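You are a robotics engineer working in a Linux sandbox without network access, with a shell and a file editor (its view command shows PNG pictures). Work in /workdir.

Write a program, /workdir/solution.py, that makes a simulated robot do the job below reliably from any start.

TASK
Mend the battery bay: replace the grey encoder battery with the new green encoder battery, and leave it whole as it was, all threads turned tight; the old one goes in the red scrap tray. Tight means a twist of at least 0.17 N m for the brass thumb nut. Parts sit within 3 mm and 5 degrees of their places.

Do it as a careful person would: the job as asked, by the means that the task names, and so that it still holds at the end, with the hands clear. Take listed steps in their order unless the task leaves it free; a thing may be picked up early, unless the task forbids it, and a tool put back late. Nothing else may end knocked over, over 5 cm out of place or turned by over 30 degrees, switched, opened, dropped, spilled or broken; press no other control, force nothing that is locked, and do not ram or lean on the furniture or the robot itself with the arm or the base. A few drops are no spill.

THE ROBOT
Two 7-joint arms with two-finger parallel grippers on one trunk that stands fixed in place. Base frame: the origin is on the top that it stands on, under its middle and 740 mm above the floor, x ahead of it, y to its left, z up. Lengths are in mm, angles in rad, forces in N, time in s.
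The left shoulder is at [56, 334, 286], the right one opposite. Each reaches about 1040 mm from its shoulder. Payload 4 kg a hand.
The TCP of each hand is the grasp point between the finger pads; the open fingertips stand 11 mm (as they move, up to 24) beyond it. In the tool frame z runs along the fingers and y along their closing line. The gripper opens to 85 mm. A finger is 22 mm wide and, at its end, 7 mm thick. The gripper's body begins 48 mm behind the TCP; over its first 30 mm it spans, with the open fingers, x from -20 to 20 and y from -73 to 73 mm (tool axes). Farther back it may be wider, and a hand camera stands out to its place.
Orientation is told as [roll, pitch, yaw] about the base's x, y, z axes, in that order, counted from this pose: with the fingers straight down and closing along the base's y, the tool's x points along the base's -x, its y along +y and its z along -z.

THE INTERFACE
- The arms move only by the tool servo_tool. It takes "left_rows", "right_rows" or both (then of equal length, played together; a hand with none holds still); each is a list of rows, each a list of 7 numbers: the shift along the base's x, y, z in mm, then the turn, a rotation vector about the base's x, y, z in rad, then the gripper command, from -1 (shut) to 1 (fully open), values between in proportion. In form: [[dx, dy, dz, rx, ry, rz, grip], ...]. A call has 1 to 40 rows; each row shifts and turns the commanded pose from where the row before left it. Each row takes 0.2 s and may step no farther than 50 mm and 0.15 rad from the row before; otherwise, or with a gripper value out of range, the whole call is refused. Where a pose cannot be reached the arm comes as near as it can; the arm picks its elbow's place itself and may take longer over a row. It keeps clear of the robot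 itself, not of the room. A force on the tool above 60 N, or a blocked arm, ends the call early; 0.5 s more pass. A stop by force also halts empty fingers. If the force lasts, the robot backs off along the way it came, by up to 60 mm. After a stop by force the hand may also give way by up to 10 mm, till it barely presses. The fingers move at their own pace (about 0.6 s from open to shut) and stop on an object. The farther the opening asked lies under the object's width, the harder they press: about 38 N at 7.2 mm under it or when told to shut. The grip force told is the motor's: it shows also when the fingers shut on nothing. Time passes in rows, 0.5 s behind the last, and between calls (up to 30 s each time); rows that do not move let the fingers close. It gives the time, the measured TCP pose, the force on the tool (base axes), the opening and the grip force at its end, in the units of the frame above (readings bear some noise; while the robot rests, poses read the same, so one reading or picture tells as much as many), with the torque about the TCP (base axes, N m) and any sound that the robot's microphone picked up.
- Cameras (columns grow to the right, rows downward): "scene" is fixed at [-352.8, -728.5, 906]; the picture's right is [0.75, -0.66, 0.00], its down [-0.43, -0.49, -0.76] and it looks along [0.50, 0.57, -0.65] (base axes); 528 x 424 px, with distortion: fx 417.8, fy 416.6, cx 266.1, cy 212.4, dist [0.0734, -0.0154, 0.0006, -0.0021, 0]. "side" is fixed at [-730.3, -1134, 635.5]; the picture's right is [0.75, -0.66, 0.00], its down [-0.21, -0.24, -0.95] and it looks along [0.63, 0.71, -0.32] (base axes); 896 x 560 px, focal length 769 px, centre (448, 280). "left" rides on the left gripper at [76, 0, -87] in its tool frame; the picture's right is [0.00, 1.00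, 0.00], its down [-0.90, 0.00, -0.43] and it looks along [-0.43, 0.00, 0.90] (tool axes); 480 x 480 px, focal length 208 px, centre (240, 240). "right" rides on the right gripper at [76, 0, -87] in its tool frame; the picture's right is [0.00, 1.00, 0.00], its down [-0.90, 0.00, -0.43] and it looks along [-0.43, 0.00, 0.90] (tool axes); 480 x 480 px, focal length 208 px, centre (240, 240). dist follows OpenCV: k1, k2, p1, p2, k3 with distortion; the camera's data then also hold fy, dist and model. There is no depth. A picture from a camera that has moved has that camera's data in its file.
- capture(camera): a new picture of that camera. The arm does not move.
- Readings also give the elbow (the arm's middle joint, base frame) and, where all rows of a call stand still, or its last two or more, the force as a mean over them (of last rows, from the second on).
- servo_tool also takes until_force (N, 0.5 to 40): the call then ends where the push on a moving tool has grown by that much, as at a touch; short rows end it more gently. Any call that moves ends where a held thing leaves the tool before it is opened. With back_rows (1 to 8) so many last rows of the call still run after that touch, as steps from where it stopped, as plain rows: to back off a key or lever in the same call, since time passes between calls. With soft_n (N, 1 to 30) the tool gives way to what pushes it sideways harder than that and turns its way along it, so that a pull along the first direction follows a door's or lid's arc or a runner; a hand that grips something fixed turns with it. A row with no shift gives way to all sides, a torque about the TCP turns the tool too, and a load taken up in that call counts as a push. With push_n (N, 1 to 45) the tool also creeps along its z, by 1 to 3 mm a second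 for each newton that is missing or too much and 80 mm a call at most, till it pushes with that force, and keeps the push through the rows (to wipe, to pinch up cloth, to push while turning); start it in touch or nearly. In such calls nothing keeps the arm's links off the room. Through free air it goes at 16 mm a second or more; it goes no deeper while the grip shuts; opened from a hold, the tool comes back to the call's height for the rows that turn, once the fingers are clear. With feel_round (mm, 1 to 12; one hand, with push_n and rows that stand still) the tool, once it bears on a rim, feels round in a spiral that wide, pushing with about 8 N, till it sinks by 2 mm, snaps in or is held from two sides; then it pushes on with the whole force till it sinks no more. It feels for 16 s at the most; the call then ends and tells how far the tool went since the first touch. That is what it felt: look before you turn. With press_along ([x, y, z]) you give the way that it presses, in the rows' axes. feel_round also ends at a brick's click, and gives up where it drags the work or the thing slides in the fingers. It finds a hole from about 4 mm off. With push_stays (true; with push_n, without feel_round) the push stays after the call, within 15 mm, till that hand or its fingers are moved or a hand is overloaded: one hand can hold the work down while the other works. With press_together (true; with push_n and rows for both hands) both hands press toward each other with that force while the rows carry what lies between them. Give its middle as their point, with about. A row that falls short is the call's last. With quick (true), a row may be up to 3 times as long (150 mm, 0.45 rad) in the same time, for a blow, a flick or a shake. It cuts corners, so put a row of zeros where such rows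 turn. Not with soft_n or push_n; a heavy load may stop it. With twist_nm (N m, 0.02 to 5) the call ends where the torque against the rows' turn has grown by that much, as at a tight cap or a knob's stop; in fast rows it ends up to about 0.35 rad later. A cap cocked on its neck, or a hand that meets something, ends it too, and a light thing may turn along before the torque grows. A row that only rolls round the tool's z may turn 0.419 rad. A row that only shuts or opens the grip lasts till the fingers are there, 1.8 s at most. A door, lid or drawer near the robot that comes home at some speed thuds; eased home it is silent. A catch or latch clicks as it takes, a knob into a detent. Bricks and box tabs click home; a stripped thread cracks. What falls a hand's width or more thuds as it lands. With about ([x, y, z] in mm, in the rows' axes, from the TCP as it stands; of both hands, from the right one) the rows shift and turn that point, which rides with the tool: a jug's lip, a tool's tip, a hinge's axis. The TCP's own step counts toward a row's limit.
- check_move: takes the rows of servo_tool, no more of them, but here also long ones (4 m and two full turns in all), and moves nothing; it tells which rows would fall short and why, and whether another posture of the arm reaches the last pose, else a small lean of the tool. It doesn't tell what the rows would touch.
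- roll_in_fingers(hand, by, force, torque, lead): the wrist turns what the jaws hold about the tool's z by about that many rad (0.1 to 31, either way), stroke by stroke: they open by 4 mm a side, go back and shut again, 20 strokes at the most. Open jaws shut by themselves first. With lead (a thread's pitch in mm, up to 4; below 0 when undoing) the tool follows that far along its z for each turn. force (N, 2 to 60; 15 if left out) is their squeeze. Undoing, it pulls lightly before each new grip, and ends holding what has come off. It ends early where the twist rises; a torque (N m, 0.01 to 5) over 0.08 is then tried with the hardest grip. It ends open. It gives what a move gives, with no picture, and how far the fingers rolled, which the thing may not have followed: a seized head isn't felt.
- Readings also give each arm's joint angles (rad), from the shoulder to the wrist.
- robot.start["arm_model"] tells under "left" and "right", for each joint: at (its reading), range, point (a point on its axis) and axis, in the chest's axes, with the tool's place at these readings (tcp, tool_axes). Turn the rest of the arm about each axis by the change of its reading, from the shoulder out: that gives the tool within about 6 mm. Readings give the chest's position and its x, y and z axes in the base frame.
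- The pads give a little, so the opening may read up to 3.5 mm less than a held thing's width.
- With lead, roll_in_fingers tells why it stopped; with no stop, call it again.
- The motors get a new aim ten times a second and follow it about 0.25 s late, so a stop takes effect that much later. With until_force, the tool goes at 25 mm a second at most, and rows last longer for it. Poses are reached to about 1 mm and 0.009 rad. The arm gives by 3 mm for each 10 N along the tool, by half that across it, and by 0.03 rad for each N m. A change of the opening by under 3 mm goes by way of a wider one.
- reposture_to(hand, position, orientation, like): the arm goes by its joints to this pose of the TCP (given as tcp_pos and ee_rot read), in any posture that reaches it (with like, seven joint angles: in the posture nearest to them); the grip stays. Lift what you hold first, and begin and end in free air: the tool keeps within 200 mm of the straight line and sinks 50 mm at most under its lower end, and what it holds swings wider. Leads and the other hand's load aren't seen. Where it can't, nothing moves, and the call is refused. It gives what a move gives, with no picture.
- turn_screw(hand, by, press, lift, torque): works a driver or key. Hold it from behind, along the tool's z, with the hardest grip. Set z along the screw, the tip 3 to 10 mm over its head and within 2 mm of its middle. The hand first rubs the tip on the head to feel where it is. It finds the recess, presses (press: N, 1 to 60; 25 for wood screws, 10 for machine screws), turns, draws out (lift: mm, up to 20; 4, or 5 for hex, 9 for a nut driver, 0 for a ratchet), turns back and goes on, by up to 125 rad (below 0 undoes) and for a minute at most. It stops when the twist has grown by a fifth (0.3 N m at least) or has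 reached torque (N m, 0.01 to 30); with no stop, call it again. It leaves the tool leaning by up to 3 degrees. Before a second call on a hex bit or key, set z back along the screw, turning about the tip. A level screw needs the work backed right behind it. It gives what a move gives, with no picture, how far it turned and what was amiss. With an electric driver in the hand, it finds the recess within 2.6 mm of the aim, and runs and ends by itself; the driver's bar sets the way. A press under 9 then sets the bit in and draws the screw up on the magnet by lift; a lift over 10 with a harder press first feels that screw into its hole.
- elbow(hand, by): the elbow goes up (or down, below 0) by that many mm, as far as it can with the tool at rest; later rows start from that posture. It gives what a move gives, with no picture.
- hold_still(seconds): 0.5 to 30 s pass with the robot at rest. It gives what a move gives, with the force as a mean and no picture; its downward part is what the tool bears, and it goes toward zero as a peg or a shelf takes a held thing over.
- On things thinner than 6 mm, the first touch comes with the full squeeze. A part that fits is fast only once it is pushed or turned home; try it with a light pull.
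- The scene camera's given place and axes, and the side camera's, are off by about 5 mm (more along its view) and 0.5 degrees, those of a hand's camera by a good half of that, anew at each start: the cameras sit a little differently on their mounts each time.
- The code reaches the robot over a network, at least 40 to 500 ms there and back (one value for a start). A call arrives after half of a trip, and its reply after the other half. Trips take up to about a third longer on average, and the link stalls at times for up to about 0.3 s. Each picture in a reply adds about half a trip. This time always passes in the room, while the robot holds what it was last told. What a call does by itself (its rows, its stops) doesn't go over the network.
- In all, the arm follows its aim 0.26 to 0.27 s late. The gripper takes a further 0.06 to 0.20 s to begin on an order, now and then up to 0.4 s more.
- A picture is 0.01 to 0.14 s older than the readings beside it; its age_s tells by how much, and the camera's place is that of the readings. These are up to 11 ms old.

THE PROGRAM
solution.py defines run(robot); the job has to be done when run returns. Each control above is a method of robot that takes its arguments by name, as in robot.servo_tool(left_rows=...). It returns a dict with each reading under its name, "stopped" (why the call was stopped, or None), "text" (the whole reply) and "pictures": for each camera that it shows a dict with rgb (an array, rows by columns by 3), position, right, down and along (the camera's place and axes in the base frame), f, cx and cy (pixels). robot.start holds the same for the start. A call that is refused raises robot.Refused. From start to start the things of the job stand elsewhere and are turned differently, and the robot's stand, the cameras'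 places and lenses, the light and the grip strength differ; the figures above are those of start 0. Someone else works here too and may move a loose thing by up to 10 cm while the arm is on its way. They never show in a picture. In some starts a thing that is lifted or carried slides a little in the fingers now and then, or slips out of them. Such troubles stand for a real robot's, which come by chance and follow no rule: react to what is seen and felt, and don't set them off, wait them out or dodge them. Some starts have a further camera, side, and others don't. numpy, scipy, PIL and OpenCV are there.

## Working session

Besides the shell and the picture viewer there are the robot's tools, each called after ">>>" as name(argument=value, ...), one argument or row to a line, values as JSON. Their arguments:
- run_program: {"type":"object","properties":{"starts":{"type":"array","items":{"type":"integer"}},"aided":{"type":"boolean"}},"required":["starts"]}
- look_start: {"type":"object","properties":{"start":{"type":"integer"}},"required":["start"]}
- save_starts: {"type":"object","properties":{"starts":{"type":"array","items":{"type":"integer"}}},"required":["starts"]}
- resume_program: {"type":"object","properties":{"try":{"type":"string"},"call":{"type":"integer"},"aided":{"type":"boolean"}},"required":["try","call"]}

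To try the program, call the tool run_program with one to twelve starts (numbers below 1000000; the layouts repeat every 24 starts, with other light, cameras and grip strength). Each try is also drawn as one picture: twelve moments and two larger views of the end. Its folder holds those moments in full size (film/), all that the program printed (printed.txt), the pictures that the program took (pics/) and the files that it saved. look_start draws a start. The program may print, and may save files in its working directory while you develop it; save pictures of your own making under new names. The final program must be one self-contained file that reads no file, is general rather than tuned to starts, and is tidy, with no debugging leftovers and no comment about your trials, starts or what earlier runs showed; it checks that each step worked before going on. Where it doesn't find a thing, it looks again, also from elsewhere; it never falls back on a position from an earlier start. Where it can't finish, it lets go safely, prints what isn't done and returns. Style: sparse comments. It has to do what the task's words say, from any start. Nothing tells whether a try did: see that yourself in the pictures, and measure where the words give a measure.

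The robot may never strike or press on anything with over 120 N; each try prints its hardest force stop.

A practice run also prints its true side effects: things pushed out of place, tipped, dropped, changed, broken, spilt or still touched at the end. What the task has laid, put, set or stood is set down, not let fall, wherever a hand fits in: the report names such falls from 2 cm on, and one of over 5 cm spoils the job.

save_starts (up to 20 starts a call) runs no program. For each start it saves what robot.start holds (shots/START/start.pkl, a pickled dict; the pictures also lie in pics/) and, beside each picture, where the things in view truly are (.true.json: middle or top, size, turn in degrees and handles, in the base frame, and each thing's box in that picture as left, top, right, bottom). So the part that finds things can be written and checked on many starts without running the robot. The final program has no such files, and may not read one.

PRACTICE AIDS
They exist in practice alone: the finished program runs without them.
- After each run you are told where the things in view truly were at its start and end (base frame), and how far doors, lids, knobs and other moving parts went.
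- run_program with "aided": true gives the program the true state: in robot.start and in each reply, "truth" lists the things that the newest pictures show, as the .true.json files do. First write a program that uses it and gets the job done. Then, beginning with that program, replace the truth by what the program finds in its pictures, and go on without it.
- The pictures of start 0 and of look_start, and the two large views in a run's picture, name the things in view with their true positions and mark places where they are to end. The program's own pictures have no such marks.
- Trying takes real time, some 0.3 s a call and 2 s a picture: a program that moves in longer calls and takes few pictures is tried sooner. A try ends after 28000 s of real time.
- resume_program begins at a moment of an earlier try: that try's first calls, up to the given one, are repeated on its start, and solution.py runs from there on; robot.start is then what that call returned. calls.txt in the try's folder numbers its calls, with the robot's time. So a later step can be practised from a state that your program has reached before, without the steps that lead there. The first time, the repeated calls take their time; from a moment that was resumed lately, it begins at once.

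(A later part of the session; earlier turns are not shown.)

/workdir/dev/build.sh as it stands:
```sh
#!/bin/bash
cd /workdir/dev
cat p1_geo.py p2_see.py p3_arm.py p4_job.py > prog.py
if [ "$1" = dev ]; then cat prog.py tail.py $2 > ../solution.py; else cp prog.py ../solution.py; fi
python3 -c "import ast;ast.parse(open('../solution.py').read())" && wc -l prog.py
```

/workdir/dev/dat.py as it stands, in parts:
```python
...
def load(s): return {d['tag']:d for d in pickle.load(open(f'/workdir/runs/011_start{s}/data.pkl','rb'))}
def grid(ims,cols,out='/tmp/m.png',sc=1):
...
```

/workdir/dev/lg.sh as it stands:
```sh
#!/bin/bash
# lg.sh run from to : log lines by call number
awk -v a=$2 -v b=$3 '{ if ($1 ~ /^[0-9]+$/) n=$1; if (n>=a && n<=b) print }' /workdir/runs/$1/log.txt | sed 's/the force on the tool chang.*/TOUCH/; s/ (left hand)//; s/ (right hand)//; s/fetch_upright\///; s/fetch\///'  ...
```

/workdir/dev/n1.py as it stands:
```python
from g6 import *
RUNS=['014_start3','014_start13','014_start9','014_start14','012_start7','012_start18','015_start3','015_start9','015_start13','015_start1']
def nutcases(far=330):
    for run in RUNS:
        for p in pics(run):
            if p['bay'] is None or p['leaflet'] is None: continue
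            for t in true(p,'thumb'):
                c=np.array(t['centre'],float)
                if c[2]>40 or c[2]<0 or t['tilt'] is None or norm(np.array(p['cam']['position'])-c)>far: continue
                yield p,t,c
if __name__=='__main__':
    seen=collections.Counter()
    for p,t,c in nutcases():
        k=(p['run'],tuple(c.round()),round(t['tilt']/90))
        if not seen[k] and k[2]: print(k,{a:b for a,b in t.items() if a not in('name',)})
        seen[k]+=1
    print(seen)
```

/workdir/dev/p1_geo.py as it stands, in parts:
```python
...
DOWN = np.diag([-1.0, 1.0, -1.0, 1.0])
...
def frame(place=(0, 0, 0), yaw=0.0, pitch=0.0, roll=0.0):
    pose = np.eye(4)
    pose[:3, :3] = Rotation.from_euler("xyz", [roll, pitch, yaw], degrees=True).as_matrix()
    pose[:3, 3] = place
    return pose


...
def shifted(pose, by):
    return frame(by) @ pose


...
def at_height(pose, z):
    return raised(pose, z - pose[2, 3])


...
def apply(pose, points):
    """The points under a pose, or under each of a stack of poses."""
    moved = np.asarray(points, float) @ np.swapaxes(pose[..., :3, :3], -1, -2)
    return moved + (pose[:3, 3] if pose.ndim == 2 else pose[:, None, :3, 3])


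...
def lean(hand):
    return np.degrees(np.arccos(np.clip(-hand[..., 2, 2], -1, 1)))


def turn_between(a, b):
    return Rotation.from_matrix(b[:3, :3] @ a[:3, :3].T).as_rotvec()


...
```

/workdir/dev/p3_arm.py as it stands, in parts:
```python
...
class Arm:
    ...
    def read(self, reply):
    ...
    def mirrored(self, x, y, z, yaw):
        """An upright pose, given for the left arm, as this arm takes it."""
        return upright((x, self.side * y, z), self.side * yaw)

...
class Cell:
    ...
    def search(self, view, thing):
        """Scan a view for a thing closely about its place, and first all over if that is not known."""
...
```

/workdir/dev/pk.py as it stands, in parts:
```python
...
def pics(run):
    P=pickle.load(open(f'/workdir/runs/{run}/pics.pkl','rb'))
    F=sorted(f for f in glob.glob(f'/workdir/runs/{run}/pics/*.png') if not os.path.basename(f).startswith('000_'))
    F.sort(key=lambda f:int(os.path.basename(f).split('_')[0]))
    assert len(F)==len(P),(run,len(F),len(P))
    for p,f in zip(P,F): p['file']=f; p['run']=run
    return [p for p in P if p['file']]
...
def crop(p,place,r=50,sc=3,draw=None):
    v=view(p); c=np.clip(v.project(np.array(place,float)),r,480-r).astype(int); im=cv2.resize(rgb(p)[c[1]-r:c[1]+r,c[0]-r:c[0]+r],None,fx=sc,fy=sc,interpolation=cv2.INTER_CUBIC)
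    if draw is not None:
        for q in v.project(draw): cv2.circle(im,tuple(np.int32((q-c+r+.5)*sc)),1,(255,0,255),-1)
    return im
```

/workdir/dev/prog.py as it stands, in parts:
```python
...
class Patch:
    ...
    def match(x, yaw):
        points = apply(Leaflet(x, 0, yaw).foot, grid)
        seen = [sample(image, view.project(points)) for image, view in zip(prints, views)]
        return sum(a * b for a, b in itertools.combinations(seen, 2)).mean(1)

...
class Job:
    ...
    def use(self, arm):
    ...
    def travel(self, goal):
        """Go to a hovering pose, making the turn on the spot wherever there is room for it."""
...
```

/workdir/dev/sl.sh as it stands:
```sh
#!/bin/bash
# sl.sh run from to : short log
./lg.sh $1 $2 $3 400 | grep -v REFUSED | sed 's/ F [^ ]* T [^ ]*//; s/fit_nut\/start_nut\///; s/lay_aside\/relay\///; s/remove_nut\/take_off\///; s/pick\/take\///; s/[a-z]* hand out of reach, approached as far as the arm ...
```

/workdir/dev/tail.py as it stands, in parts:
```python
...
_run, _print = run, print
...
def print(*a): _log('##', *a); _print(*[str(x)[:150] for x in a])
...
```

```bash
cd /workdir/dev; ./sl.sh 022_start38 104 250
```

```text
104 L remove_nut/lift/move p 114,-55,151 r 0.5,-0.1,179.2 q 0.3,-0.2,0.8,-1.2 e52 w 24.9 
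105 L set_down/carry/travel/glide/tuck/swing p 114,-54,151 r 0.5,0.0,179.2 q 0.0,-0.0,0.8,-1.4 e88 w 24.9 
106 L set_down/carry/travel/glide/move p 98,-143,152 r 0.2,0.0,179.6 q 0.0,-0.0,0.9,-1.5 e85 w 22.0  heard: thud
## Setback: the right thumb nut slipped out of the fingers
107 pick/locate/look_round/look PIC bra[115,56,90]y-90.0t0 bra[136,-331,12]y134.0t90
     sight right thumb nut 0.87 [ 134.8 -329.9   12.5] -48.4 up [0. 1. 0.] 3.6s
108 L grip p 99,-142,151 r 0.2,0.0,179.6 q 0.0,-0.0,0.9,-1.5 e83 w 37.0 
109 L travel/swing p 99,-142,151 r 0.2,0.0,-160.4 q 0.0,-0.0,0.9,-1.8 e80 w 37.0 
110 L travel/glide/move p 130,-232,151 r -0.1,-7.3,-160.5 q -0.0,-0.1,1.1,-1.7 e126 w 37.0 
111 L travel/glide/move p 159,-320,152 r -0.1,-15.1,-160.4 q -0.1,-0.2,1.3,-1.6 e168 w 37.0 
112 confirm/look PIC bra[115,56,90]y-90.0t0 bra[136,-331,12]y134.0t90
     sight right thumb nut 0.72 [ 138.2 -331.2   12.5] -47.3 up [0. 1. 0.] 0.7s
113 L move p 152,-324,71 r 0.0,-15.2,-159.4 q -0.1,-0.2,1.1,-1.6 e175 w 37.0 
114 confirm/look PIC bra[115,56,90]y-90.0t0 bra[136,-331,12]y134.0t90
     sight right thumb nut 0.68 [ 139.4 -329.9   12.5] -45.1 up [0. 1. 0.] 0.8s
115 L descend/move p 151,-325,60 r 0.0,-15.2,-157.7 q -0.1,-0.2,1.1,-1.6 e171 w 37.0  OOR row 4 (row 4: the arm would meet the robot's body; short by 4.0 mm and 0.017 rad
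116 L descend/move p 151,-325,61 r 0.0,-15.2,-157.7 q -0.1,-0.2,1.1,-1.6 e173 w 37.0  OOR row 1 (row 1: the arm would meet the robot's body; short by 4.0 mm and 0.0 rad)
## Setback: the left hand fell short of its goal
118 L draw_back/move p 166,-319,152 r 0.1,-15.2,-157.7 q -0.1,-0.2,1.3,-1.6 e170 w 37.0 
119 L travel/glide/move p 135,-230,151 r 0.4,-7.5,-157.7 q -0.0,-0.1,1.1,-1.7 e123 w 37.0 
120 L travel/glide/move p 105,-140,152 r -0.3,0.0,-157.6 q 0.0,-0.0,1.0,-1.8 e78 w 37.0 
121 L travel/swing p 105,-140,152 r -0.2,0.1,-135.2 q 0.0,-0.0,1.0,-2.2 e84 w 37.0 
122 L travel/glide/move p 132,-231,151 r -0.1,-8.0,-135.1 q -0.0,-0.1,1.0,-2.1 e121 w 37.0 
123 L travel/glide/move p 158,-310,151 r 0.2,-15.1,-134.8 q -0.1,-0.2,1.1,-2.0 e159 w 37.0 
124 confirm/look PIC bra[115,56,90]y-90.0t0 bra[136,-331,12]y134.0t90
     sight right thumb nut 0.67 [ 137.3 -330.2   12.5] -47.0 up [0. 1. 0.] 0.7s
125 L move p 151,-317,83 r 0.1,-15.1,-136.8 q -0.1,-0.2,0.9,-2.0 e159 w 37.0  OOR row 16 (row 16: the arm would meet the robot's body; short by 5.0 mm and 0.0 rad)
126 L move p 151,-317,84 r 0.2,-15.1,-136.8 q -0.1,-0.2,0.9,-2.0 e159 w 37.0  OOR row 1 (row 1: the arm would meet the robot's body; short by 4.0 mm and 0.0 rad)
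## Setback: the left hand fell short of its goal
128 L draw_back/move p 160,-310,152 r 0.2,-15.1,-136.8 q -0.1,-0.2,1.1,-2.0 e162 w 37.0 
129 L travel/glide/move p 136,-148,152 r 0.3,-7.1,-136.6 q -0.1,-0.1,0.9,-2.0 e125 w 37.0 
130 L travel/glide/move p 115,1,151 r 0.1,-0.4,-136.8 q -0.0,0.0,0.8,-2.2 e87 w 37.0 
131 L travel/swing p 115,0,151 r -0.2,-0.1,65.1 q -0.1,0.0,0.8,0.6 e90 w 37.0 
132 L travel/glide/move p 133,-90,152 r -0.1,9.9,64.9 q -0.1,-0.1,0.7,0.8 e115 w 37.0 
133 L travel/glide/move p 145,-184,152 r 0.2,19.9,65.1 q -0.2,-0.2,0.6,0.9 e154 w 37.0 
134 L travel/glide/move p 162,-272,151 r -0.2,30.0,64.7 q -0.3,-0.3,0.5,1.0 e202 w 37.0 
135 L travel/glide/tuck/swing p 161,-272,151 r -0.3,30.2,64.7 q 0.0,-0.7,0.6,1.3 e148 w 37.0 
136 confirm/look PIC bra[115,56,90]y-90.0t0 bra[136,-331,12]y134.0t90
     sight right thumb nut 0.68 [ 136.9 -331.    12.5] -57.9 up [0. 1. 0.] 0.6s
137 L move p 161,-299,66 r 0.0,29.8,54.2 q -0.1,-0.7,0.6,1.6 e192 w 37.0 
138 confirm/look PIC bra[115,56,90]y-90.0t0 bra[136,-331,12]y134.0t90
     sight right thumb nut 0.67 [ 134.3 -333.4   12.5] -36.5 up [0. 1. 0.] 0.6s
## Setback: the right thumb nut is not where it was
139 L draw_back/move p 177,-276,152 r 0.0,29.9,54.3 q -0.0,-0.7,0.8,1.5 e174 w 37.0 
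140 L travel/glide/move p 157,-183,152 r 0.3,20.0,54.3 q 0.1,-0.5,0.7,1.3 e131 w 37.0 
141 L travel/glide/move p 135,-91,151 r -0.1,10.0,54.2 q 0.2,-0.3,0.7,1.2 e90 w 37.0 
142 L travel/glide/move p 116,-0,152 r -0.1,0.1,54.1 q 0.3,-0.1,0.8,0.9 e59 w 37.0 
143 L travel/glide/tuck/swing p 116,-0,152 r 0.0,0.0,54.1 q -0.0,0.0,0.8,0.8 e88 w 37.0 
144 L travel/swing p 115,0,151 r 0.0,-0.1,-148.6 q -0.0,-0.0,0.8,-1.9 e87 w 37.0 
145 L travel/glide/move p 136,-164,151 r 0.1,-7.6,-148.6 q -0.0,-0.1,0.9,-1.8 e127 w 37.0 
146 L travel/glide/move p 158,-319,151 r -0.1,-15.1,-148.3 q -0.1,-0.2,1.2,-1.8 e168 w 37.0 
147 confirm/look PIC bra[115,56,90]y-90.0t0 bra[136,-331,12]y134.0t90
     sight right thumb nut 0.68 [ 138.  -330.5   12.5] -49.0 up [0. 1. 0.] 0.8s
## Setback: the right thumb nut is not where it was
148 L travel/glide/move p 136,-155,152 r 0.2,-7.6,-148.2 q -0.0,-0.1,0.9,-1.8 e124 w 37.0 
149 L travel/glide/move p 114,3,151 r -0.4,0.1,-148.4 q 0.0,-0.0,0.8,-1.9 e85 w 37.0 
150 L travel/swing p 115,0,152 r 0.0,0.0,63.0 q -0.1,0.0,0.8,0.6 e91 w 37.0 
151 L travel/glide/move p 131,-91,153 r 0.0,9.7,62.9 q -0.1,-0.1,0.7,0.8 e118 w 37.0 
152 L travel/glide/move p 150,-183,151 r 0.0,20.3,63.2 q -0.2,-0.2,0.6,1.0 e161 w 37.0 
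153 L travel/glide/move p 165,-275,150 r 0.2,29.8,63.0 q -0.3,-0.3,0.6,1.1 e205 w 37.0 
154 L travel/glide/tuck/swing p 165,-275,150 r 0.2,29.9,63.0 q 0.0,-0.7,0.6,1.3 e157 w 37.0 
155 confirm/look PIC bra[115,56,90]y-90.0t0 bra[136,-331,12]y134.0t90
     sight right thumb nut 0.69 [ 137.6 -331.2   12.5] -57.0 up [0. 1. 0.] 0.6s
156 L move p 159,-299,67 r 0.4,29.9,55.3 q -0.1,-0.7,0.6,1.5 e192 w 37.0 
157 confirm/look PIC bra[115,56,90]y-90.0t0 bra[136,-331,12]y134.0t90
     sight right thumb nut 0.67 [ 134.4 -333.1   12.5] -35.6 up [0. 1. 0.] 0.6s
## Setback: the right thumb nut is not where it was
158 L draw_back/move p 176,-273,152 r 0.3,29.9,55.4 q -0.0,-0.6,0.7,1.4 e178 w 37.0 
159 L travel/glide/move p 156,-181,152 r -0.1,20.1,54.9 q 0.1,-0.5,0.7,1.3 e130 w 37.0 
160 L travel/glide/move p 136,-92,151 r 0.4,9.8,55.5 q 0.2,-0.3,0.7,1.1 e89 w 37.0 
161 L travel/glide/move p 114,1,153 r -0.3,0.1,55.1 q 0.2,-0.1,0.8,0.9 e62 w 37.0 
162 L travel/swing p 114,0,152 r 0.0,0.0,-147.6 q -0.0,0.0,0.8,-2.0 e86 w 37.0 
163 L travel/glide/move p 137,-163,151 r -0.2,-7.5,-147.7 q -0.0,-0.1,0.9,-1.8 e126 w 37.0 
164 L travel/glide/move p 156,-319,152 r -0.1,-15.2,-147.6 q -0.1,-0.2,1.2,-1.8 e164 w 37.0 
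165 confirm/look PIC bra[115,56,90]y-90.0t0 bra[136,-331,12]y134.0t90
     sight right thumb nut 0.86 [ 132.7 -333.2    8. ] -36.0 up [0. 0. 1.] 0.8s
## Setback: the right thumb nut is not where it was
166 L travel/glide/move p 135,-153,151 r 0.4,-7.5,-147.4 q -0.0,-0.1,0.9,-1.8 e120 w 37.0 
167 L travel/glide/move p 114,-0,154 r 0.0,0.1,-147.9 q 0.0,-0.0,0.8,-2.0 e86 w 37.0 
168 L travel/swing p 114,0,151 r 0.0,-0.1,173.8 q -0.0,0.0,0.8,-1.3 e93 w 37.0 
169 L travel/glide/move p 138,-173,152 r 0.0,-7.6,174.2 q -0.1,-0.1,1.1,-1.2 e132 w 37.0 
170 L travel/glide/move p 162,-334,150 r -0.3,-15.0,174.2 q -0.1,-0.2,1.6,-1.2 e171 w 37.0 
171 L travel/glide/move p 159,-336,151 r 0.2,-15.2,173.5 q -0.1,-0.2,1.6,-1.2 e170 w 37.0 
172 confirm/look PIC bra[115,56,90]y-90.0t0 bra[136,-331,12]y134.0t90
     sight right thumb nut 0.66 [ 138.  -331.1   12.5] 52.3 up [0. 1. 0.] 0.9s
## Setback: the right thumb nut is not where it was
173 L travel/glide/move p 136,-164,152 r 0.3,-7.3,173.7 q -0.1,-0.1,1.0,-1.2 e130 w 37.0 
174 L travel/glide/move p 114,1,150 r 0.0,0.1,173.5 q -0.0,0.0,0.8,-1.3 e86 w 37.0 
175 L travel/swing p 115,0,151 r -0.2,0.0,52.4 q -0.1,0.0,0.8,0.8 e92 w 37.0 
176 L travel/glide/move p 134,-106,152 r 0.3,10.5,52.3 q -0.1,-0.1,0.7,1.0 e131 w 37.0 
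177 L travel/glide/move p 149,-197,150 r -0.3,20.8,52.1 q -0.2,-0.3,0.7,1.2 e171 w 37.0 
178 L travel/glide/move p 169,-293,152 r 0.1,29.8,52.3 q -0.3,-0.4,0.7,1.3 e216 w 37.0 
179 L travel/glide/tuck/swing p 169,-293,153 r 0.4,29.7,52.5 q -0.0,-0.6,0.8,1.4 e178 w 37.0 
180 confirm/look PIC bra[115,56,90]y-90.0t0 bra[136,-331,12]y134.0t90
     sight right thumb nut 0.68 [ 134.5 -332.1   12.5] 57.5 up [0. 1. 0.] 0.6s
181 L move p 149,-308,65 r -0.1,29.9,57.6 q -0.1,-0.7,0.5,1.4 e187 w 37.0 
182 confirm/look PIC bra[115,56,90]y-90.0t0 bra[136,-331,12]y134.0t90
     sight right thumb nut 0.66 [ 134.6 -332.8   12.5] 58.2 up [0. 1. 0.] 0.5s
183 L descend/move p 148,-311,60 r -0.1,29.9,57.6 q -0.1,-0.7,0.5,1.4 e187 w 37.0  OOR row 3 (row 3: the arm would meet the robot's body; short by 4.0 mm and 0.0 rad)
184 L descend/move p 148,-311,61 r -0.1,29.9,57.6 q -0.1,-0.7,0.5,1.4 e192 w 37.0  OOR row 1 (row 1: the arm would meet the robot's body; short by 5.0 mm and 0.0 rad)
## Setback: the left hand fell short of its goal
186 L draw_back/move p 165,-284,152 r -0.3,30.1,57.6 q -0.1,-0.6,0.7,1.4 e171 w 37.0 
187 L grip p 164,-284,152 r -0.3,30.0,57.6 q -0.1,-0.6,0.7,1.4 e170 w 28.9 
188 L travel/glide/move p 148,-180,150 r -0.2,19.5,57.8 q 0.1,-0.5,0.7,1.2 e123 w 28.9 
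189 L travel/glide/move p 131,-91,152 r 0.0,9.4,57.6 q 0.2,-0.3,0.7,1.1 e83 w 28.9 
190 L travel/glide/move p 115,0,153 r 0.0,0.1,57.8 q 0.3,-0.1,0.8,0.8 e61 w 28.9 
191 L travel/glide/tuck/swing p 115,0,153 r 0.1,0.1,57.8 q -0.0,0.0,0.8,0.7 e91 w 28.9 
192 L travel/swing p 115,0,152 r 0.0,-0.1,169.9 q -0.0,0.0,0.8,-1.2 e87 w 28.9 
193 L travel/glide/move p 139,-175,151 r -0.1,-7.5,170.2 q -0.0,-0.1,1.1,-1.1 e133 w 28.9 
194 L travel/glide/move p 160,-336,151 r 0.1,-15.0,170.5 q -0.1,-0.2,1.7,-1.2 e166 w 28.9 
195 confirm/look PIC bra[115,56,90]y-90.0t0 bra[136,-331,12]y134.0t90
     sight right thumb nut 0.65 [ 138.4 -331.5   12.5] 42.6 up [0. 1. 0.] 0.7s
## Setback: the right thumb nut is not where it was
## Stopped: too many setbacks. Not done: take off the right thumb nut; take off the left thumb nut; take off the cover; put the grey battery in the scrap tray; fit the gr
196 L finish/rest/travel/glide/move p 163,-108,246 r 0.1,-7.8,170.6 q -0.1,-0.1,1.3,-1.1 e128 w 28.9 
197 L finish/rest/travel/glide/move p 165,119,340 r 0.2,0.2,170.5 q -0.0,-0.0,1.4,-0.9 e29 w 28.9 
198 L finish/rest/travel/glide/move p 164,118,340 r -0.3,-0.2,179.9 q -0.0,-0.0,1.4,-1.1 e27 w 28.9 
199 L finish/rest/walk/swing p 215,330,420 r 0.2,-0.3,-90.2 q -0.0,-0.0,1.7,-1.5 e-95 w 28.9 
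200 L finish/rest/walk/swing p 180,519,410 r 0.2,0.2,-44.9 q 0.0,0.0,1.6,-1.4 e7 w 28.9 
201 L finish/rest/walk/swing p 150,740,400 r 0.0,0.2,0.1 q 0.1,-0.0,1.6,-1.8 e82 w 28.9 
```

```bash
cd /workdir/dev; cat pk.py; cat g1.py | head -40; cat g6.py | head -40; cat n3.py
```

```text
import pickle,glob,sys,os,cv2,types
from prog import *
from dat import grid
def pics(run):
    P=pickle.load(open(f'/workdir/runs/{run}/pics.pkl','rb'))
    F=sorted(f for f in glob.glob(f'/workdir/runs/{run}/pics/*.png') if not os.path.basename(f).startswith('000_'))
    F.sort(key=lambda f:int(os.path.basename(f).split('_')[0]))
    assert len(F)==len(P),(run,len(F),len(P))
    for p,f in zip(P,F): p['file']=f; p['run']=run
    return [p for p in P if p['file']]
def rgb(p): return cv2.imread(p['file'])[:,:,::-1].copy()
def view(p): return View(dict(p['cam'],rgb=rgb(p)),p['mount'])
def true(p,name): return [t for t in p['truth'] or [] if name in t['name'] and 'centre' in t]
def pic(run,n): return [p for p in pics(run) if p['n']==n][0]
def crop(p,place,r=50,sc=3,draw=None):
    v=view(p); c=np.clip(v.project(np.array(place,float)),r,480-r).astype(int); im=cv2.resize(rgb(p)[c[1]-r:c[1]+r,c[0]-r:c[0]+r],None,fx=sc,fy=sc,interpolation=cv2.INTER_CUBIC)
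    if draw is not None:
        for q in v.project(draw): cv2.circle(im,tuple(np.int32((q-c+r+.5)*sc)),1,(255,0,255),-1)
    return im
from pk import *
import time,collections
NM={'grey battery':'grey enc','green battery':'green enc','right thumb nut':'thumb','cover':'battery cover','scrap tray':'scrap'}
class A:
    def __init__(s,y): s.shoulder=np.array([56,y,286.])
def mkcell(p):
    T=[Nut("right thumb nut", 1), Nut("left thumb nut", -1),Cover('cover'),Battery('grey battery',GREY),Battery('green battery',GREEN),Tray('scrap tray')]
    c=Cell([A(334),A(-334)],T); c.bay=p['bay']; L=Leaflet(0,0,0); L.foot=p['leaflet']; L.pose=L.foot@frame((L.half[0],0,L.half[2])); c.leaflet=L
    for t in T: t.pose=p['known'][t.name] if t.name!=p['load'] else None
    return c,{t.name:t for t in T}
def tpose(name,t):
    c=np.array(t['centre'],float)
    if name=='cover': c[2]+=2.5
    return c
def att(t):
    return 0 if t['tilt']<45 else 3 if t['tilt']>135 else 1 if t['foot_top_z'][1]-t['foot_top_z'][0]<40 else 2
def patt(pose):
    k=int(abs(pose[2,:3]).argmax()); return [2,1,0 if pose[2,2]>0 else 3][k]
RUNS=['012_start4','012_start7','012_start18','014_start3','014_start13','014_start9','014_start14']+[f'013_start{s}' for s in (0,1,2,3,5,6,8,10,11,21)]
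def cases(name,runs=RUNS,per=2,far=330):
    for run in runs:
        seen=[]
        for p in pics(run):
            if p['bay'] is None or p['leaflet'] is None: continue
            for t in true(p,NM[name]):
                if t['tilt'] is None: continue
                c=tpose(name,t)
                if c[2]>(70 if "batt" in name else 40) or c[2]<0: continue
                key=tuple((c/10).round())
                if seen.count(key)>=per or norm(np.array(p['cam']['position'])-c)>far: continue
                cell,T=mkcell(p); th=T[name]
                if 'nut' in name:
                    o=T['left thumb nut']
                    if o.pose is not None and norm(o.pose[:3,3]-c)<15: th=o
                v=view(p)
                if not cell.in_sight(v,c[None],th)[0]: continue
                seen.append(key); yield p,v,cell,th,t,c
if __name__=='__main__':
  for name in [n for n in NM if any(a in n for a in sys.argv[1:])]:
    R=[];ims=[]
from g1 import *
import types
st=pickle.load(open('/workdir/shots/0/start.pkl','rb')); rb=types.SimpleNamespace(start=st,Refused=KeyError)
def mkjob(p):
    J=Job(rb); c,_=mkcell(p); J.cell.bay,J.cell.leaflet=c.bay,c.leaflet; J.arm=J.arms[p['hand']=='left']
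    for t in J.cell.things: t.pose=p['known'][t.name]; t.seated=t is not J.tray and t.pose is not None and distance(t.pose,c.bay@t.seat)<3
    return J
if __name__=='__main__':
  for run in ['012_start4','012_start7','012_start18']:
    for p in pics(run):
        if 'leave' in p['where'] or p['where']=='scrap/look':
            J=mkjob(p); t=J.cover if 'cover' in p['where'] else J.new if 'fit' in p['where'] else J.old; m=J.sight(t,view(p)); print(run,t.name,round(m.agreement,2),round(distance(m.pose,t.pose),1),round(angle(m.pose,t.pose),1),J.scrapped(J.old))
from n1 import *
def ds(per=1,far=300):
    seen=collections.Counter(); D=[]
    for p,t,c in nutcases(far):
        a=round(t['tilt']/90)
        if abs(t['tilt']-90*a)>10: continue
        e=np.array(p['cam']['position'])
        k=(p['run'],tuple(c.round()),tuple((e/(25 if a else 70)).round()))
        if seen[k]>=per: continue
        J=mkjob(p); v=view(p)
        o=[n for n in J.nuts if not n.seated]
        if not o: continue
        n=min(o,key=lambda n:15 if n.pose is None else norm(n.pose[:3,3]-c))
        for x in J.cell.things:
            if x.name==p['load']: x.pose=None
        if not J.cell.in_sight(v,c[None],n)[0]: continue
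        seen[k]+=1
        D.append((p,t,c,J.nuts.index(n)))
    return D
def prep(d):
    p,t,c,i=d; J=mkjob(p)
    for x in J.cell.things:
        if x.name==p['load']: x.pose=None
    n=J.nuts[i]; n.fallen=True; n.seated=False; n.pose=frame(c+[3,-3,0]); return J,view(p),n
if __name__=='__main__':
    if not os.path.exists('/tmp/nut.pkl'): pickle.dump(ds(),open('/tmp/nut.pkl','wb'))
    D=pickle.load(open('/tmp/nut.pkl','rb')); C=np.zeros((3,4),int); ims=[]; E=[]; ax=collections.defaultdict(list); t0=time.time()
    for d in D:
        p,t,c,i=d; J,v,n=prep(d)
        if 'dense' in sys.argv: n.pose=None
        m=J.sight(n,v); a=round(t['tilt']/90); b=3 if m.pose is None or .3<m.pose[2,2]<.9 else int(round(1-m.pose[2,2])); C[a,b]+=1
        e=norm((m.pose[:3,3]-c)[:2]) if b<3 else 99
        if a==b: E.append((a,e,m.agreement))
        if a==b==1: ax[(p['run'][4:],tuple(int(x) for x in c[:2]))].append(int(np.degrees(np.arctan2(m.pose[1,2],m.pose[0,2]))))
        if a!=b or e>3:
            im=cv2.resize(crop(p,c,30,1),(150,150),interpolation=cv2.INTER_CUBIC); cv2.putText(im,f"{p['run'][9:]}:{p['n']} {a}>{b} {m.agreement:.2f} e{e:.0f}",(2,12),0,.4,(255,0,0)); ims.append(im)
    print(C, f'{(time.time()-t0)/len(D):.2f}s'); E=np.array(E)
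    for a in range(3): print(a,'err',np.percentile(E[E[:,0]==a,1],[50,90,100]).round(1),'agree',np.percentile(E[E[:,0]==a,2],[0,10,50]).round(2))
    for k,v in ax.items(): print(k,v)
    if ims: grid(ims[:32],8)
```

```bash
cd /workdir/dev; export OMP_NUM_THREADS=1; cat > n6.py <<'E'
from g6 import *
P=[p for p in pics('022_start38') if p['n']>=107]
ims=[]
for p in P:
    im=cv2.resize(crop(p,(136,-331,12),40,1),(240,240),interpolation=cv2.INTER_CUBIC); cv2.putText(im,str(p['n']),(2,12),0,.4,(255,0,0)); ims.append(im)
grid(ims,5)
E
python3 n6.py
```

```text
(no output)
```

View /tmp/m.png

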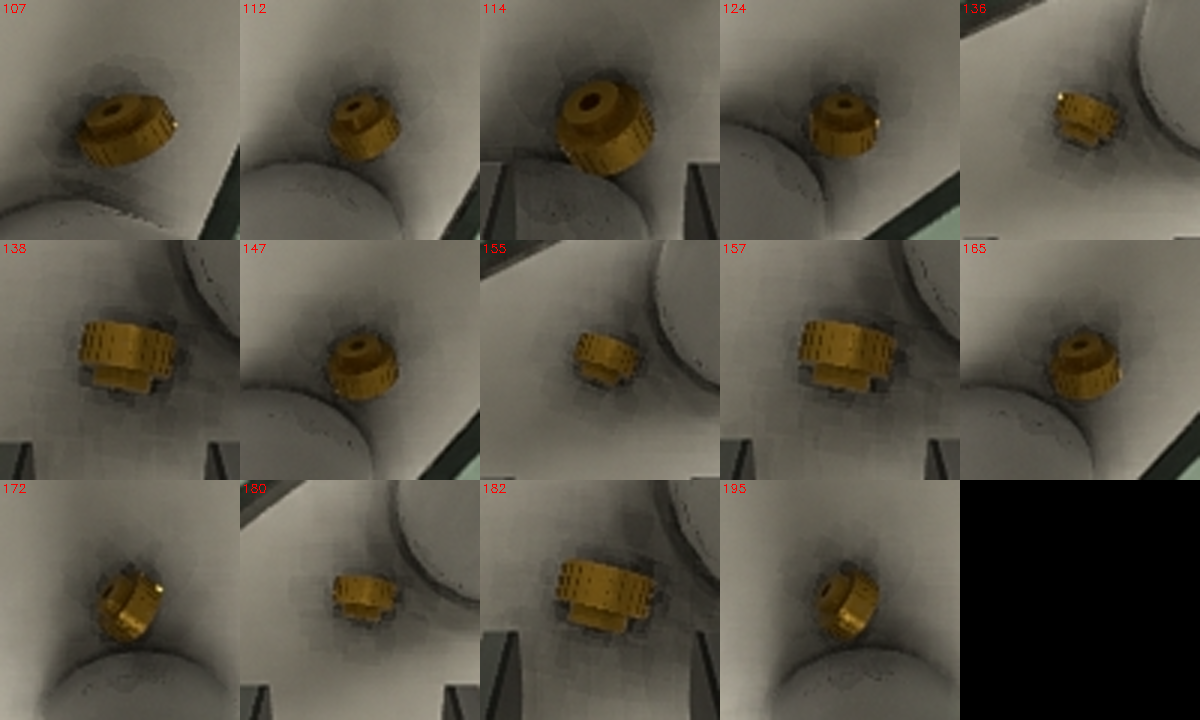

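```bash
cd /workdir/dev; cat > s4.py <<'E'
import re,glob,sys
for f in sorted(glob.glob('/workdir/runs/*/log.txt')):
    L=open(f).read().split('\n')
    for i,l in enumerate(L):
        if l.startswith('##') and 'slipped' in l:
            P=[m for x in L[max(0,i-6):i] for m in [re.match(r"(\d+) t(\d+) ([LR]) (\S+) p (\S+) r (\S+)",x)] if m]
            nm=l.split('the ')[1].split(' slipped')[0]
            s=next((x for x in L[i:i+60] if 'sight '+nm in x and '[' in x),'')
            if len(P)<2: continue
            g=lambda m:[round(v) for v in eval(m.group(5))]
            print(f.split('/')[3],P[-1].group(1),nm[:12],P[-1].group(4).split('/')[-2:],g(P[-2]),g(P[-1]),'h',round(eval(P[-1].group(6))[2]),'->',re.sub(r'\s+',' ',s.split(nm)[-1])[:60])
E
python3 s4.py | tr -d "'" | awk '{k=$1; sub(/^[0-9]+_/,"",k); print}' | tail -32; cat x5.py | head -50
```

```text
013_start13 46 green batter [travel, move] [174, -217, 153] [114, 0, 161] h 14 ->  0.97 [ 217.1 -210.1 12.5] -64.2 up [0. 0. 1.] 0.0s
013_start3 74 green batter [lift, move] [116, -144, 35] [115, -141, 152] h 89 ->  0.98 [ 79.4 -157.5 12.5] -9.3 up [0. 0. 1.] 0.0s
013_start3 90 green batter [travel, swing] [80, -158, 152] [80, -158, 152] h 110 ->  0.57 [ 93.6 -160.5 12.5] 140.1 up [0. 0. 1.] 0.0s
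014_start13 290 green batter [lift, move] [175, -216, 35] [175, -216, 153] h 105 -> 
014_start3 300 grey battery [lift, move] [133, -207, 35] [133, -206, 143] h -146 -> 
014_start9 295 grey battery [travel, swing] [-19, -133, 152] [-19, -134, 152] h 172 -> 
015_start13 194 cover [glide, move] [116, 1, 152] [69, -112, 152] h -30 ->  0.85 [ -4.1 -155.6 12. ] 128.0 up [0. 0. 1.] 2.4s
015_start13 281 cover [lift, move] [36, -190, 31] [34, -192, 138] h 0 ->  0.65 [ 34.3 -188. 12. ] -0.7 up [0. 0. 1.] 1.9s
015_start3 184 left thumb n [glide, move] [115, 56, 153] [103, -119, 153] h 180 ->  0.67 [118.7 -31.3 94. ] 71.9 up [0. 1. 0.] 6.1s
015_start9 383 left thumb n [glide, move] [-17, -135, 153] [-5, -145, 153] h 60 ->  0.52 [154.6 20.8 8. ] -0.0 up [0. 0. 1.] 1.8s
016_start18 115 right thumb  [_c, grip] [150, -144, 120] [150, -144, 120] h -180 ->  0.97 [ 200.8 -188.5 8. ] 0.0 up [0. 0. 1.] 4.4s
016_start18 259 grey battery [_c, grip] [213, 144, 152] [213, 144, 152] h -90 ->  0.82 [224.8 122.5 12.5] 95.8 up [0. 0. 1.] 9.7s
016_start18 300 green batter [_c, grip] [109, -194, 151] [109, -194, 151] h -36 ->  0.99 [ 109.5 -193.2 12.5] 148.0 up [0. 0. 1.] 4.6s
016_start18 448 left thumb n [_c, grip] [151, -143, 152] [151, -143, 152] h 30 ->  0.98 [ 151.3 -142.9 8. ] -0.0 up [0. 0. 1.] 2.9s
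016_start4 107 right thumb  [_c, grip] [130, -207, 152] [130, -207, 152] h 180 ->  0.85 [ 129.3 -206.1 8. ] 0.0 up [0. 0. 1.] 2.3s
016_start4 243 grey battery [_c, grip] [148, 146, 122] [148, 146, 122] h 0 ->  0.89 [170.5 145.2 12.5] 90.0 up [0. 0. 1.] 12.1s
016_start4 428 left thumb n [_c, grip] [149, -126, 153] [149, -126, 153] h 90 ->  0.96 [ 148.2 -124.9 8. ] -0.0 up [0. 0. 1.] 2.3s
020_start24 185 left thumb n [glide, move] [116, 56, 151] [128, -177, 150] h 180 ->  0.95 [201.3 -81.9 12.5] 179.9 up [0. 1. 0.] 2.9s
020_start26 115 right thumb  [set_down, move] [114, -160, 154] [118, -159, 61] h 180 ->  0.9 [ 115.7 -161.4 8. ] -0.0 up [0. 0. 1.] 2.7s
020_start26 279 green batter [lift, move] [51, -115, 34] [50, -116, 150] h 47 ->  0.99 [ 58.6 -120. 12.5] 121.0 up [0. 0. 1.] 3.6s
020_start30 219 grey battery [lift, move] [116, 0, 96] [117, 1, 152] h 1 ->  0.65 [55.9 31.9 12.5] -73.1 up [ 0. 0. -1.] 9.4s
021_start26 213 cover [lift, move] [116, 0, 130] [115, 1, 154] h -90 ->  0.44 [ 76.5 47. 106. ] 1.1 up [0. 0. 1.] 1.3s
022_start3 429 left thumb n [lift, move] [164, -240, 27] [164, -240, 152] h 180 ->  0.97 [ 139.6 -246.4 8. ] -0.0 up [0. 0. 1.] 4.0s
022_start3 458 left thumb n [lift, move] [123, -240, 28] [98, -221, 122] h 141 ->  1.27 [ 122.7 -231.1 8. ] -178.4 up [ 0. 0. -1.] 1.9s
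022_start30 105 right thumb  [set_down, move] [84, -144, 151] [83, -147, 65] h 180 ->  1.04 [ 145.8 -205.3 12.5] 14.5 up [0. 1. 0.] 2.5s
022_start30 293 cover [lift, move] [34, -162, 132] [35, -158, 150] h 120 ->  0.73 [ 35.6 -159.7 12. ] 119.9 up [0. 0. 1.] 2.2s
022_start38 106 right thumb  [glide, move] [114, -55, 152] [99, -144, 152] h 180 ->  0.87 [ 134.8 -329.9 12.5] -48.4 up [0. 1. 0.] 3.6s
022_start40 424 left thumb n [lift, move] [132, -206, 27] [133, -205, 150] h 180 ->  0.97 [ 132.8 -161. 8. ] -0.0 up [0. 0. 1.] 3.3s
022_start9 377 left thumb n [lift, move] [132, -209, 28] [133, -210, 136] h -180 ->  1.14 [ 135. -163.7 8. ] -178.0 up [ 0. 0. -1.] 3.3s
_steps = Job.steps
Job.steps = lambda s: _steps(s)[:9]
_loc = Job.locate
def _l(s, t):
    if t.fallen and t.pose is None and not getattr(s, 'seen', 0):
        s.arm.look()
    return _loc(s, t)
Job.locate = _l
```

```bash
cd /workdir/dev; grep -l check_move *.py old*/*.py; grep -rh -i 'posture' ../runs/00*/printed.txt | cut -c1-400 | sed 's/[0-9.]\+/N/g' | sort | uniq -c | sort -rn | head; cat x4.py | head -40
```

```text
lib0.py
def _flip(s, k):
    def step(thing):
        thing.fallen = True
        spots = s.cell.spots(thing, LAYINGS[k])
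        _log('#### FLIP', thing.name, k)
        if s.pick(thing, spots): s.set_down(spots)
        else: _log('#### no way')
        thing.lose(); s.locate(thing)
    return step
_steps = Job.steps
def _st(s):
    S = _steps(s); F = lambda t, k: ('flip', _flip(s, k), t)
    return S[:5] + [F(s.nuts[0], 2), F(s.nuts[0], 4)] + S[5:6] + [F(s.nuts[1], 2)] + S[6:8] + [F(s.new, 3)] + S[8:]
Job.steps = _st
```

```bash
cd /workdir/dev; cat > x6.py <<'E'
_steps = Job.steps
_OUT = []
def _row(a, b, g): return [*map(float, np.r_[b[:3, 3] - a[:3, 3], turn_between(a, b)]), g]
def _probe(s, arm):
    s.use(arm); rng = np.random.default_rng(1 + arm.side + int(s.cell.bay[0, 3]) + int(abs(s.cell.leaflet.foot[0, 3])))
    r = arm.robot.r
    for yaw0 in (0, 90, 180):
        s.travel(arm.mirrored(s.cell.bay[0, 3], 0, 152, yaw0))
        for k in range(45):
            other = s.arms[rng.random() < 0.5]
            b = np.radians(rng.uniform(-20, 160)); u = np.array([np.cos(b), -other.side * np.sin(b), 0])
            yaw = arm.side * yaw0 + rng.uniform(-60, 60); pitch = rng.choice([0, 0, 15, -15, 30, -30]); g = float(rng.choice([-0.13, 1]))
            foot = other.shoulder * [1, 1, 0]
            far, near = [frame(foot + u * d + [0, 0, 28], yaw, pitch) @ DOWN for d in (170, 50)]
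            ps = [arm.pose, at_height(far, 152), far, near]
            t = r.check_move(**{arm.name + '_rows': [_row(a, c, g) for a, c in zip(ps, ps[1:])]})
            _OUT.append(dict(arm=arm.name, other=other.name, far=far, near=near, g=g, text=t['text'], keys=list(t)))
Job.steps = lambda s: _steps(s)[:2] + [('probe', lambda a: _probe(s, a), a) for a in s.arms[::-1]]
_r2 = run
def run(robot):
    _r2(robot); _pk.dump(_OUT, open('out.pkl', 'wb'))
    for o in _OUT[:3]: _print(o['text'], o['keys'])
E
./build.sh dev x6.py
```

```text
1480 prog.py
```

>>> run_program(
  starts=[38],
  aided=true,
)

```text
start 38: the program ran to its end; ended at 293 s after 324 calls; force stops 0; side effects: none; picture: runs/023_start38/film.png
truly, at the start (base frame, mm): battery cover middle [115.0, 0.0, 87.0], turned -90.0 degrees; green encoder battery middle [3.0, -142.0, 13.0], turned 12.0 degrees; brass thumb nut middle [115.0, 56.0, 90.0], turned -90.0 degrees; brass thumb nut middle [115.0, -56.0, 90.0], turned -90.0 degrees; grey encoder battery middle [115.0, 0.0, 63.0], turned -90.0 degrees; red scrap tray top [26.0, 143.0, 4.0], turned -78.0 degrees; gripper leaflet middle [214.0, -690.0, 133.0], turned -90.0 degrees; carton leaflet middle [234.0, 910.0, 133.0], turned -90.0 degrees; red tape gun middle [-86.0, 644.0, 29.0], turned 10.0 degrees
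truly, at the end (base frame, mm): battery cover middle [115.0, 0.0, 87.0], turned -90.0 degrees; green encoder battery middle [3.0, -142.0, 13.0], turned 12.0 degrees; brass thumb nut middle [115.0, 56.0, 90.0], turned -90.0 degrees; brass thumb nut middle [115.0, -56.0, 90.0], turned -90.0 degrees; grey encoder battery middle [115.0, 0.0, 63.0], turned -90.0 degrees; red scrap tray top [26.0, 143.0, 4.0], turned -78.0 degrees; gripper leaflet middle [214.0, -690.0, 133.0], turned -90.0 degrees; carton leaflet middle [234.0, 910.0, 133.0], turned -90.0 degrees; red tape gun middle [-86.0, 644.0, 29.0], turned 10.0 degrees
The battery bay is mended.
left hand would fall short: row 3 (row 3: the arm would meet the other arm; short by 91.0 mm and 0.0 rad; no clear posture reaches the last pose from here) ['stopped', 'text', 'left hand would fall short', 'truth', 'pictures']
left hand would fall short: row 2, 3 (row 2: joint 4 at its end (1 is at the shoulder); short by 121.0 mm and 0.0 rad; no clear posture reaches the last pose from here) ['stopped', 'text', 'left hand would fall short', 'truth', 'pictures']
left hand would fall short: row 1, 2, 3 (row 1: the arm would meet the other arm; short by 29.0 mm and 0.07 rad; no clear posture reaches the last pose from here) ['stopped', 'text', 'left hand would fall short', 'truth', 'pictures']
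```

```bash
cd /workdir/dev; export OMP_NUM_THREADS=1; cat > r1.py <<'E'
from g6 import *
import re
O=pickle.load(open('/workdir/runs/023_start38/out.pkl','rb')); J=Job(rb); R=[]
print([a.shoulder for a in J.arms])
C=collections.Counter()
for o in O:
    m=re.search(r'\(row (\d): ([^;]*); short by ([\d.]+)',o['text'])
    C[(o['arm']==o['other'],)+((m.group(1),m.group(2)[:40]) if m else ('ok',))]+=1
    if m and m.group(1)=='3' and 'meet' in m.group(2):
        d=50+float(m.group(3)); u=o['far'][:3,3]-o['near'][:3,3]; u/=norm(u); ut=u@o['far'][:3,:3]
        R.append((o['arm']==o['other'],round(float(lean(o['far']))),o['g'],round(np.degrees(np.arctan2(u[1],u[0]))*(1 if o['other']=='right' else -1)),ut.round(1).tolist(),d,m.group(2)[-4:]))
print(C)
for r in sorted(R): print(*r)
E
python3 r1.py
```

```text
[array([  60. , -329.9,  285.7]), array([ 60. , 330.1, 285.7])]
Counter({(False, '3', "the arm would meet the robot's body"): 74, (True, '2', 'joint 4 at its end (1 is at the shoulder'): 60, (True, '1', 'joint 4 at its end (1 is at the shoulder'): 38, (True, '3', 'joint 4 at its end (1 is at the shoulder'): 36, (False, '1', 'the arm would meet the other arm'): 21, (False, '3', 'the arm would meet the other arm'): 17, (False, '1', 'joint 4 at its end (1 is at the shoulder'): 5, (False, '1', 'joint 6 at its end (1 is at the shoulder'): 4, (False, '1', "the arm would meet the robot's body"): 3, (True, '1', "the arm would meet the robot's body"): 2, (True, '1', 'joint 4, 7 at its end (1 is at the shoul'): 2, (True, '3', "the arm would meet the robot's body"): 2, (False, '2', 'the arm would meet the other arm'): 2, (True, '2', 'joint 4, 7 at its end (1 is at the shoul'): 2, (True, '3', 'joint 4, 7 at its end (1 is at the shoul'): 1, (False, '1', 'the arm is stretched'): 1})
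False 0 -0.13 -8 [-0.3, -0.9, 0.0] 131.0 body
False 0 -0.13 -3 [0.7, -0.7, 0.0] 112.0  arm
False 0 -0.13 2 [-0.6, 0.8, 0.0] 129.0 body
False 0 -0.13 56 [-0.9, -0.3, 0.0] 144.0 body
False 0 -0.13 56 [1.0, 0.0, 0.0] 111.0  arm
False 0 -0.13 60 [-0.5, -0.8, 0.0] 119.0 body
False 0 -0.13 69 [0.8, 0.6, 0.0] 100.0  arm
False 0 -0.13 71 [0.5, -0.9, 0.0] 115.0 body
False 0 -0.13 76 [-1.0, 0.2, 0.0] 151.0 body
False 0 -0.13 86 [-0.6, 0.8, 0.0] 128.0 body
False 0 -0.13 107 [-0.8, 0.5, 0.0] 135.0 body
False 0 -0.13 108 [-1.0, 0.1, 0.0] 149.0 body
False 0 -0.13 115 [-0.5, 0.9, 0.0] 118.0 body
False 0 -0.13 123 [-1.0, 0.3, 0.0] 146.0 body
False 0 -0.13 130 [-0.2, 1.0, 0.0] 127.0 body
False 0 -0.13 152 [1.0, 0.2, 0.0] 115.0  arm
False 0 1.0 15 [0.6, -0.8, 0.0] 115.0  arm
False 0 1.0 29 [0.7, -0.7, 0.0] 112.0  arm
False 0 1.0 32 [0.2, 1.0, 0.0] 132.0 body
False 0 1.0 40 [-0.7, -0.7, 0.0] 134.0 body
False 0 1.0 46 [-0.4, -0.9, 0.0] 124.0 body
False 0 1.0 51 [0.8, 0.6, 0.0] 112.0  arm
False 0 1.0 58 [-0.7, 0.7, 0.0] 135.0 body
False 0 1.0 58 [-0.0, 1.0, 0.0] 129.0 body
False 0 1.0 60 [-0.5, 0.8, 0.0] 124.0 body
False 0 1.0 60 [0.9, -0.3, 0.0] 110.0  arm
False 0 1.0 64 [0.4, -0.9, 0.0] 121.0 body
False 0 1.0 83 [-1.0, -0.2, 0.0] 149.0 body
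False 0 1.0 88 [-1.0, -0.2, 0.0] 150.0 body
False 0 1.0 107 [-0.8, -0.6, 0.0] 135.0 body
False 0 1.0 113 [-0.9, -0.5, 0.0] 135.0 body
False 0 1.0 126 [0.3, 1.0, 0.0] 124.0 body
False 0 1.0 130 [-0.6, 0.8, 0.0] 125.0 body
False 0 1.0 132 [0.2, -1.0, 0.0] 126.0 body
False 0 1.0 147 [-0.5, 0.9, 0.0] 115.0  arm
False 0 1.0 154 [-1.0, 0.3, 0.0] 145.0 body
False 15 -0.13 -12 [0.4, -0.9, -0.1] 120.0 body
False 15 -0.13 10 [0.7, -0.7, -0.2] 91.0 body
False 15 -0.13 14 [-0.7, 0.7, 0.2] 140.0 body
False 15 -0.13 20 [0.9, -0.3, -0.2] 92.0 body
False 15 -0.13 29 [-0.7, 0.6, 0.2] 167.0  arm
False 15 -0.13 48 [0.9, -0.4, 0.2] 157.0  arm
False 15 -0.13 52 [0.6, -0.7, 0.2] 127.0 body
False 15 -0.13 58 [-0.9, -0.3, -0.2] 122.0 body
False 15 -0.13 117 [-0.2, 1.0, 0.1] 126.0 body
False 15 -0.13 144 [-0.5, -0.9, 0.1] 126.0 body
False 15 -0.13 147 [-1.0, 0.1, -0.3] 117.0 body
False 15 1.0 -7 [0.9, 0.3, -0.3] 92.0 body
False 15 1.0 2 [0.8, 0.6, -0.2] 92.0 body
False 15 1.0 10 [1.0, -0.1, -0.3] 88.0 body
False 15 1.0 26 [-0.2, 1.0, -0.1] 126.0 body
False 15 1.0 29 [-0.6, 0.8, 0.2] 153.0  arm
False 15 1.0 32 [0.2, 1.0, -0.1] 129.0 body
False 15 1.0 40 [-1.0, -0.1, -0.3] 123.0 body
False 15 1.0 56 [-0.4, -0.9, 0.1] 131.0  arm
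False 15 1.0 68 [0.7, -0.7, -0.2] 92.0 body
False 15 1.0 82 [-0.7, -0.7, 0.2] 135.0  arm
False 15 1.0 95 [-0.3, 0.9, -0.1] 118.0 body
False 15 1.0 102 [-0.7, 0.7, -0.2] 104.0 body
False 15 1.0 106 [-0.0, 1.0, -0.0] 125.0 body
False 15 1.0 107 [-0.7, 0.7, 0.2] 141.0  arm
False 15 1.0 112 [-0.9, -0.4, -0.2] 114.0 body
False 15 1.0 115 [0.8, -0.6, -0.2] 85.0 body
False 15 1.0 149 [-0.2, 1.0, 0.0] 127.0  arm
False 30 -0.13 -15 [-0.3, 0.9, -0.2] 116.0 body
False 30 -0.13 2 [0.9, 0.1, -0.5] 62.0 body
False 30 -0.13 8 [-0.6, 0.7, -0.4] 90.0 body
False 30 -0.13 17 [-0.3, -0.9, 0.2] 137.0 body
False 30 -0.13 21 [-0.7, 0.6, -0.4] 91.0 body
False 30 -0.13 30 [-0.1, -1.0, -0.1] 122.0 body
False 30 -0.13 47 [-0.9, -0.2, -0.5] 89.0 body
False 30 -0.13 70 [0.3, 0.9, 0.2] 135.0 body
False 30 -0.13 73 [-0.7, 0.6, -0.4] 90.0 body
False 30 -0.13 86 [-0.3, -0.9, -0.2] 106.0 body
False 30 -0.13 89 [-0.2, -1.0, 0.1] 131.0 body
False 30 -0.13 90 [0.3, 0.9, -0.2] 106.0 body
False 30 -0.13 99 [-0.3, 0.9, 0.2] 131.0 body
False 30 -0.13 123 [-0.2, -1.0, -0.1] 115.0 body
False 30 -0.13 127 [-0.3, -0.9, -0.2] 104.0 body
False 30 -0.13 136 [-0.5, -0.8, -0.3] 92.0 body
False 30 -0.13 142 [0.6, 0.7, 0.4] 138.0  arm
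False 30 1.0 -3 [-0.6, -0.7, -0.3] 94.0 body
False 30 1.0 28 [-0.7, -0.5, -0.4] 92.0 body
False 30 1.0 38 [0.5, 0.8, -0.3] 100.0 body
False 30 1.0 68 [0.3, 0.9, -0.2] 109.0 body
False 30 1.0 69 [-0.8, 0.3, -0.5] 89.0 body
False 30 1.0 90 [-0.4, -0.9, 0.2] 136.0 body
False 30 1.0 93 [-0.3, 0.9, 0.2] 134.0 body
False 30 1.0 107 [-0.2, 1.0, 0.1] 129.0 body
False 30 1.0 120 [-0.5, 0.9, 0.3] 135.0 body
False 30 1.0 132 [-0.3, 0.9, 0.2] 132.0 body
True 30 1.0 14 [-0.9, 0.1, -0.5] 92.0 body
True 30 1.0 34 [-0.9, -0.0, -0.5] 89.0 body
```

```bash
cd /workdir/dev; export OMP_NUM_THREADS=1; cat > r2.py <<'E'
from g6 import *
import re
O=pickle.load(open('/workdir/runs/023_start38/out.pkl','rb')); J=Job(rb); H=[];K=[]
for o in O:
    m=re.search(r'\(row (\d): ([^;]*); short by ([\d.]+)',o['text'])
    if m and m.group(1)=='3' and 'meet' in m.group(2):
        u=o['far'][:3,3]-o['near'][:3,3]; u/=norm(u)
        H.append(shifted(o['near'],u*float(m.group(3))-J.arms[o['other']=='left'].shoulder*[1,1,0])); K.append(m.group(2)[-4:])
for p,y,pi in (((151.5,-325.5,61),-157.7,-15.2),((151.5,-317.5,84),-136.8,-15.1),((148.5,-311.5,61),57.6,29.9)):
    H.append(frame(np.array(p)-[60,-330,0],y,pi)@DOWN); K.append('body')
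H=np.array(H);K=np.array(K)
def g(x,H):
    B=np.array([(0,x[0],x[1],x[2]),(0,-x[0],x[1],x[2]),(x[3],0,x[4],x[5])]); return norm(apply(H,B[:,:3])[...,:2],axis=-1)-B[:,3]
f=least_squares(lambda x:g(x,H[K=='body']).min(1),[50,-60,75,74,-104,75],loss='soft_l1'); print(f.x.round(),np.sort(f.fun).round()[[0,1,2,3,10,-10,-4,-3,-2,-1]],f.fun[-3:].round())
for h in H[K==' arm']:
    P=apply(h,[(0,0,-z) for z in (150,200,250,310)]+[(74,0,-104)]); print(norm(P[:,:2],axis=1).round(),round(g(f.x,h[None]).min()))
E
python3 r2.py
```

```text
[  36.  -49.   92.   45. -108.  104.] [-11. -10. -10.  -7.  -3.   5.   8.   8.  11.  12.] [ 8. -2. -2.]
[118. 112. 108. 105. 104.] 2
[ 99.  95.  99. 110. 147.] 4
[115. 115. 115. 115. 188.] 22
[115. 115. 115. 115. 170.] -3
[112. 112. 112. 112. 173.] -1
[115. 115. 115. 115. 100.] -6
[126. 128. 132. 138. 146.] -2
[110. 110. 110. 110. 181.] 12
[112. 112. 112. 112. 175.] 1
[121. 120. 120. 123. 128.] 2
[123. 113. 103.  92. 198.] 41
[131. 126. 121. 118. 116.] 16
[139. 131. 124. 117. 111.] 17
[111. 105. 100.  97.  96.] -5
[112. 112. 112. 112. 177.] 4
[111. 111. 111. 111. 185.] 25
[100. 100. 100. 100. 165.] -9
```

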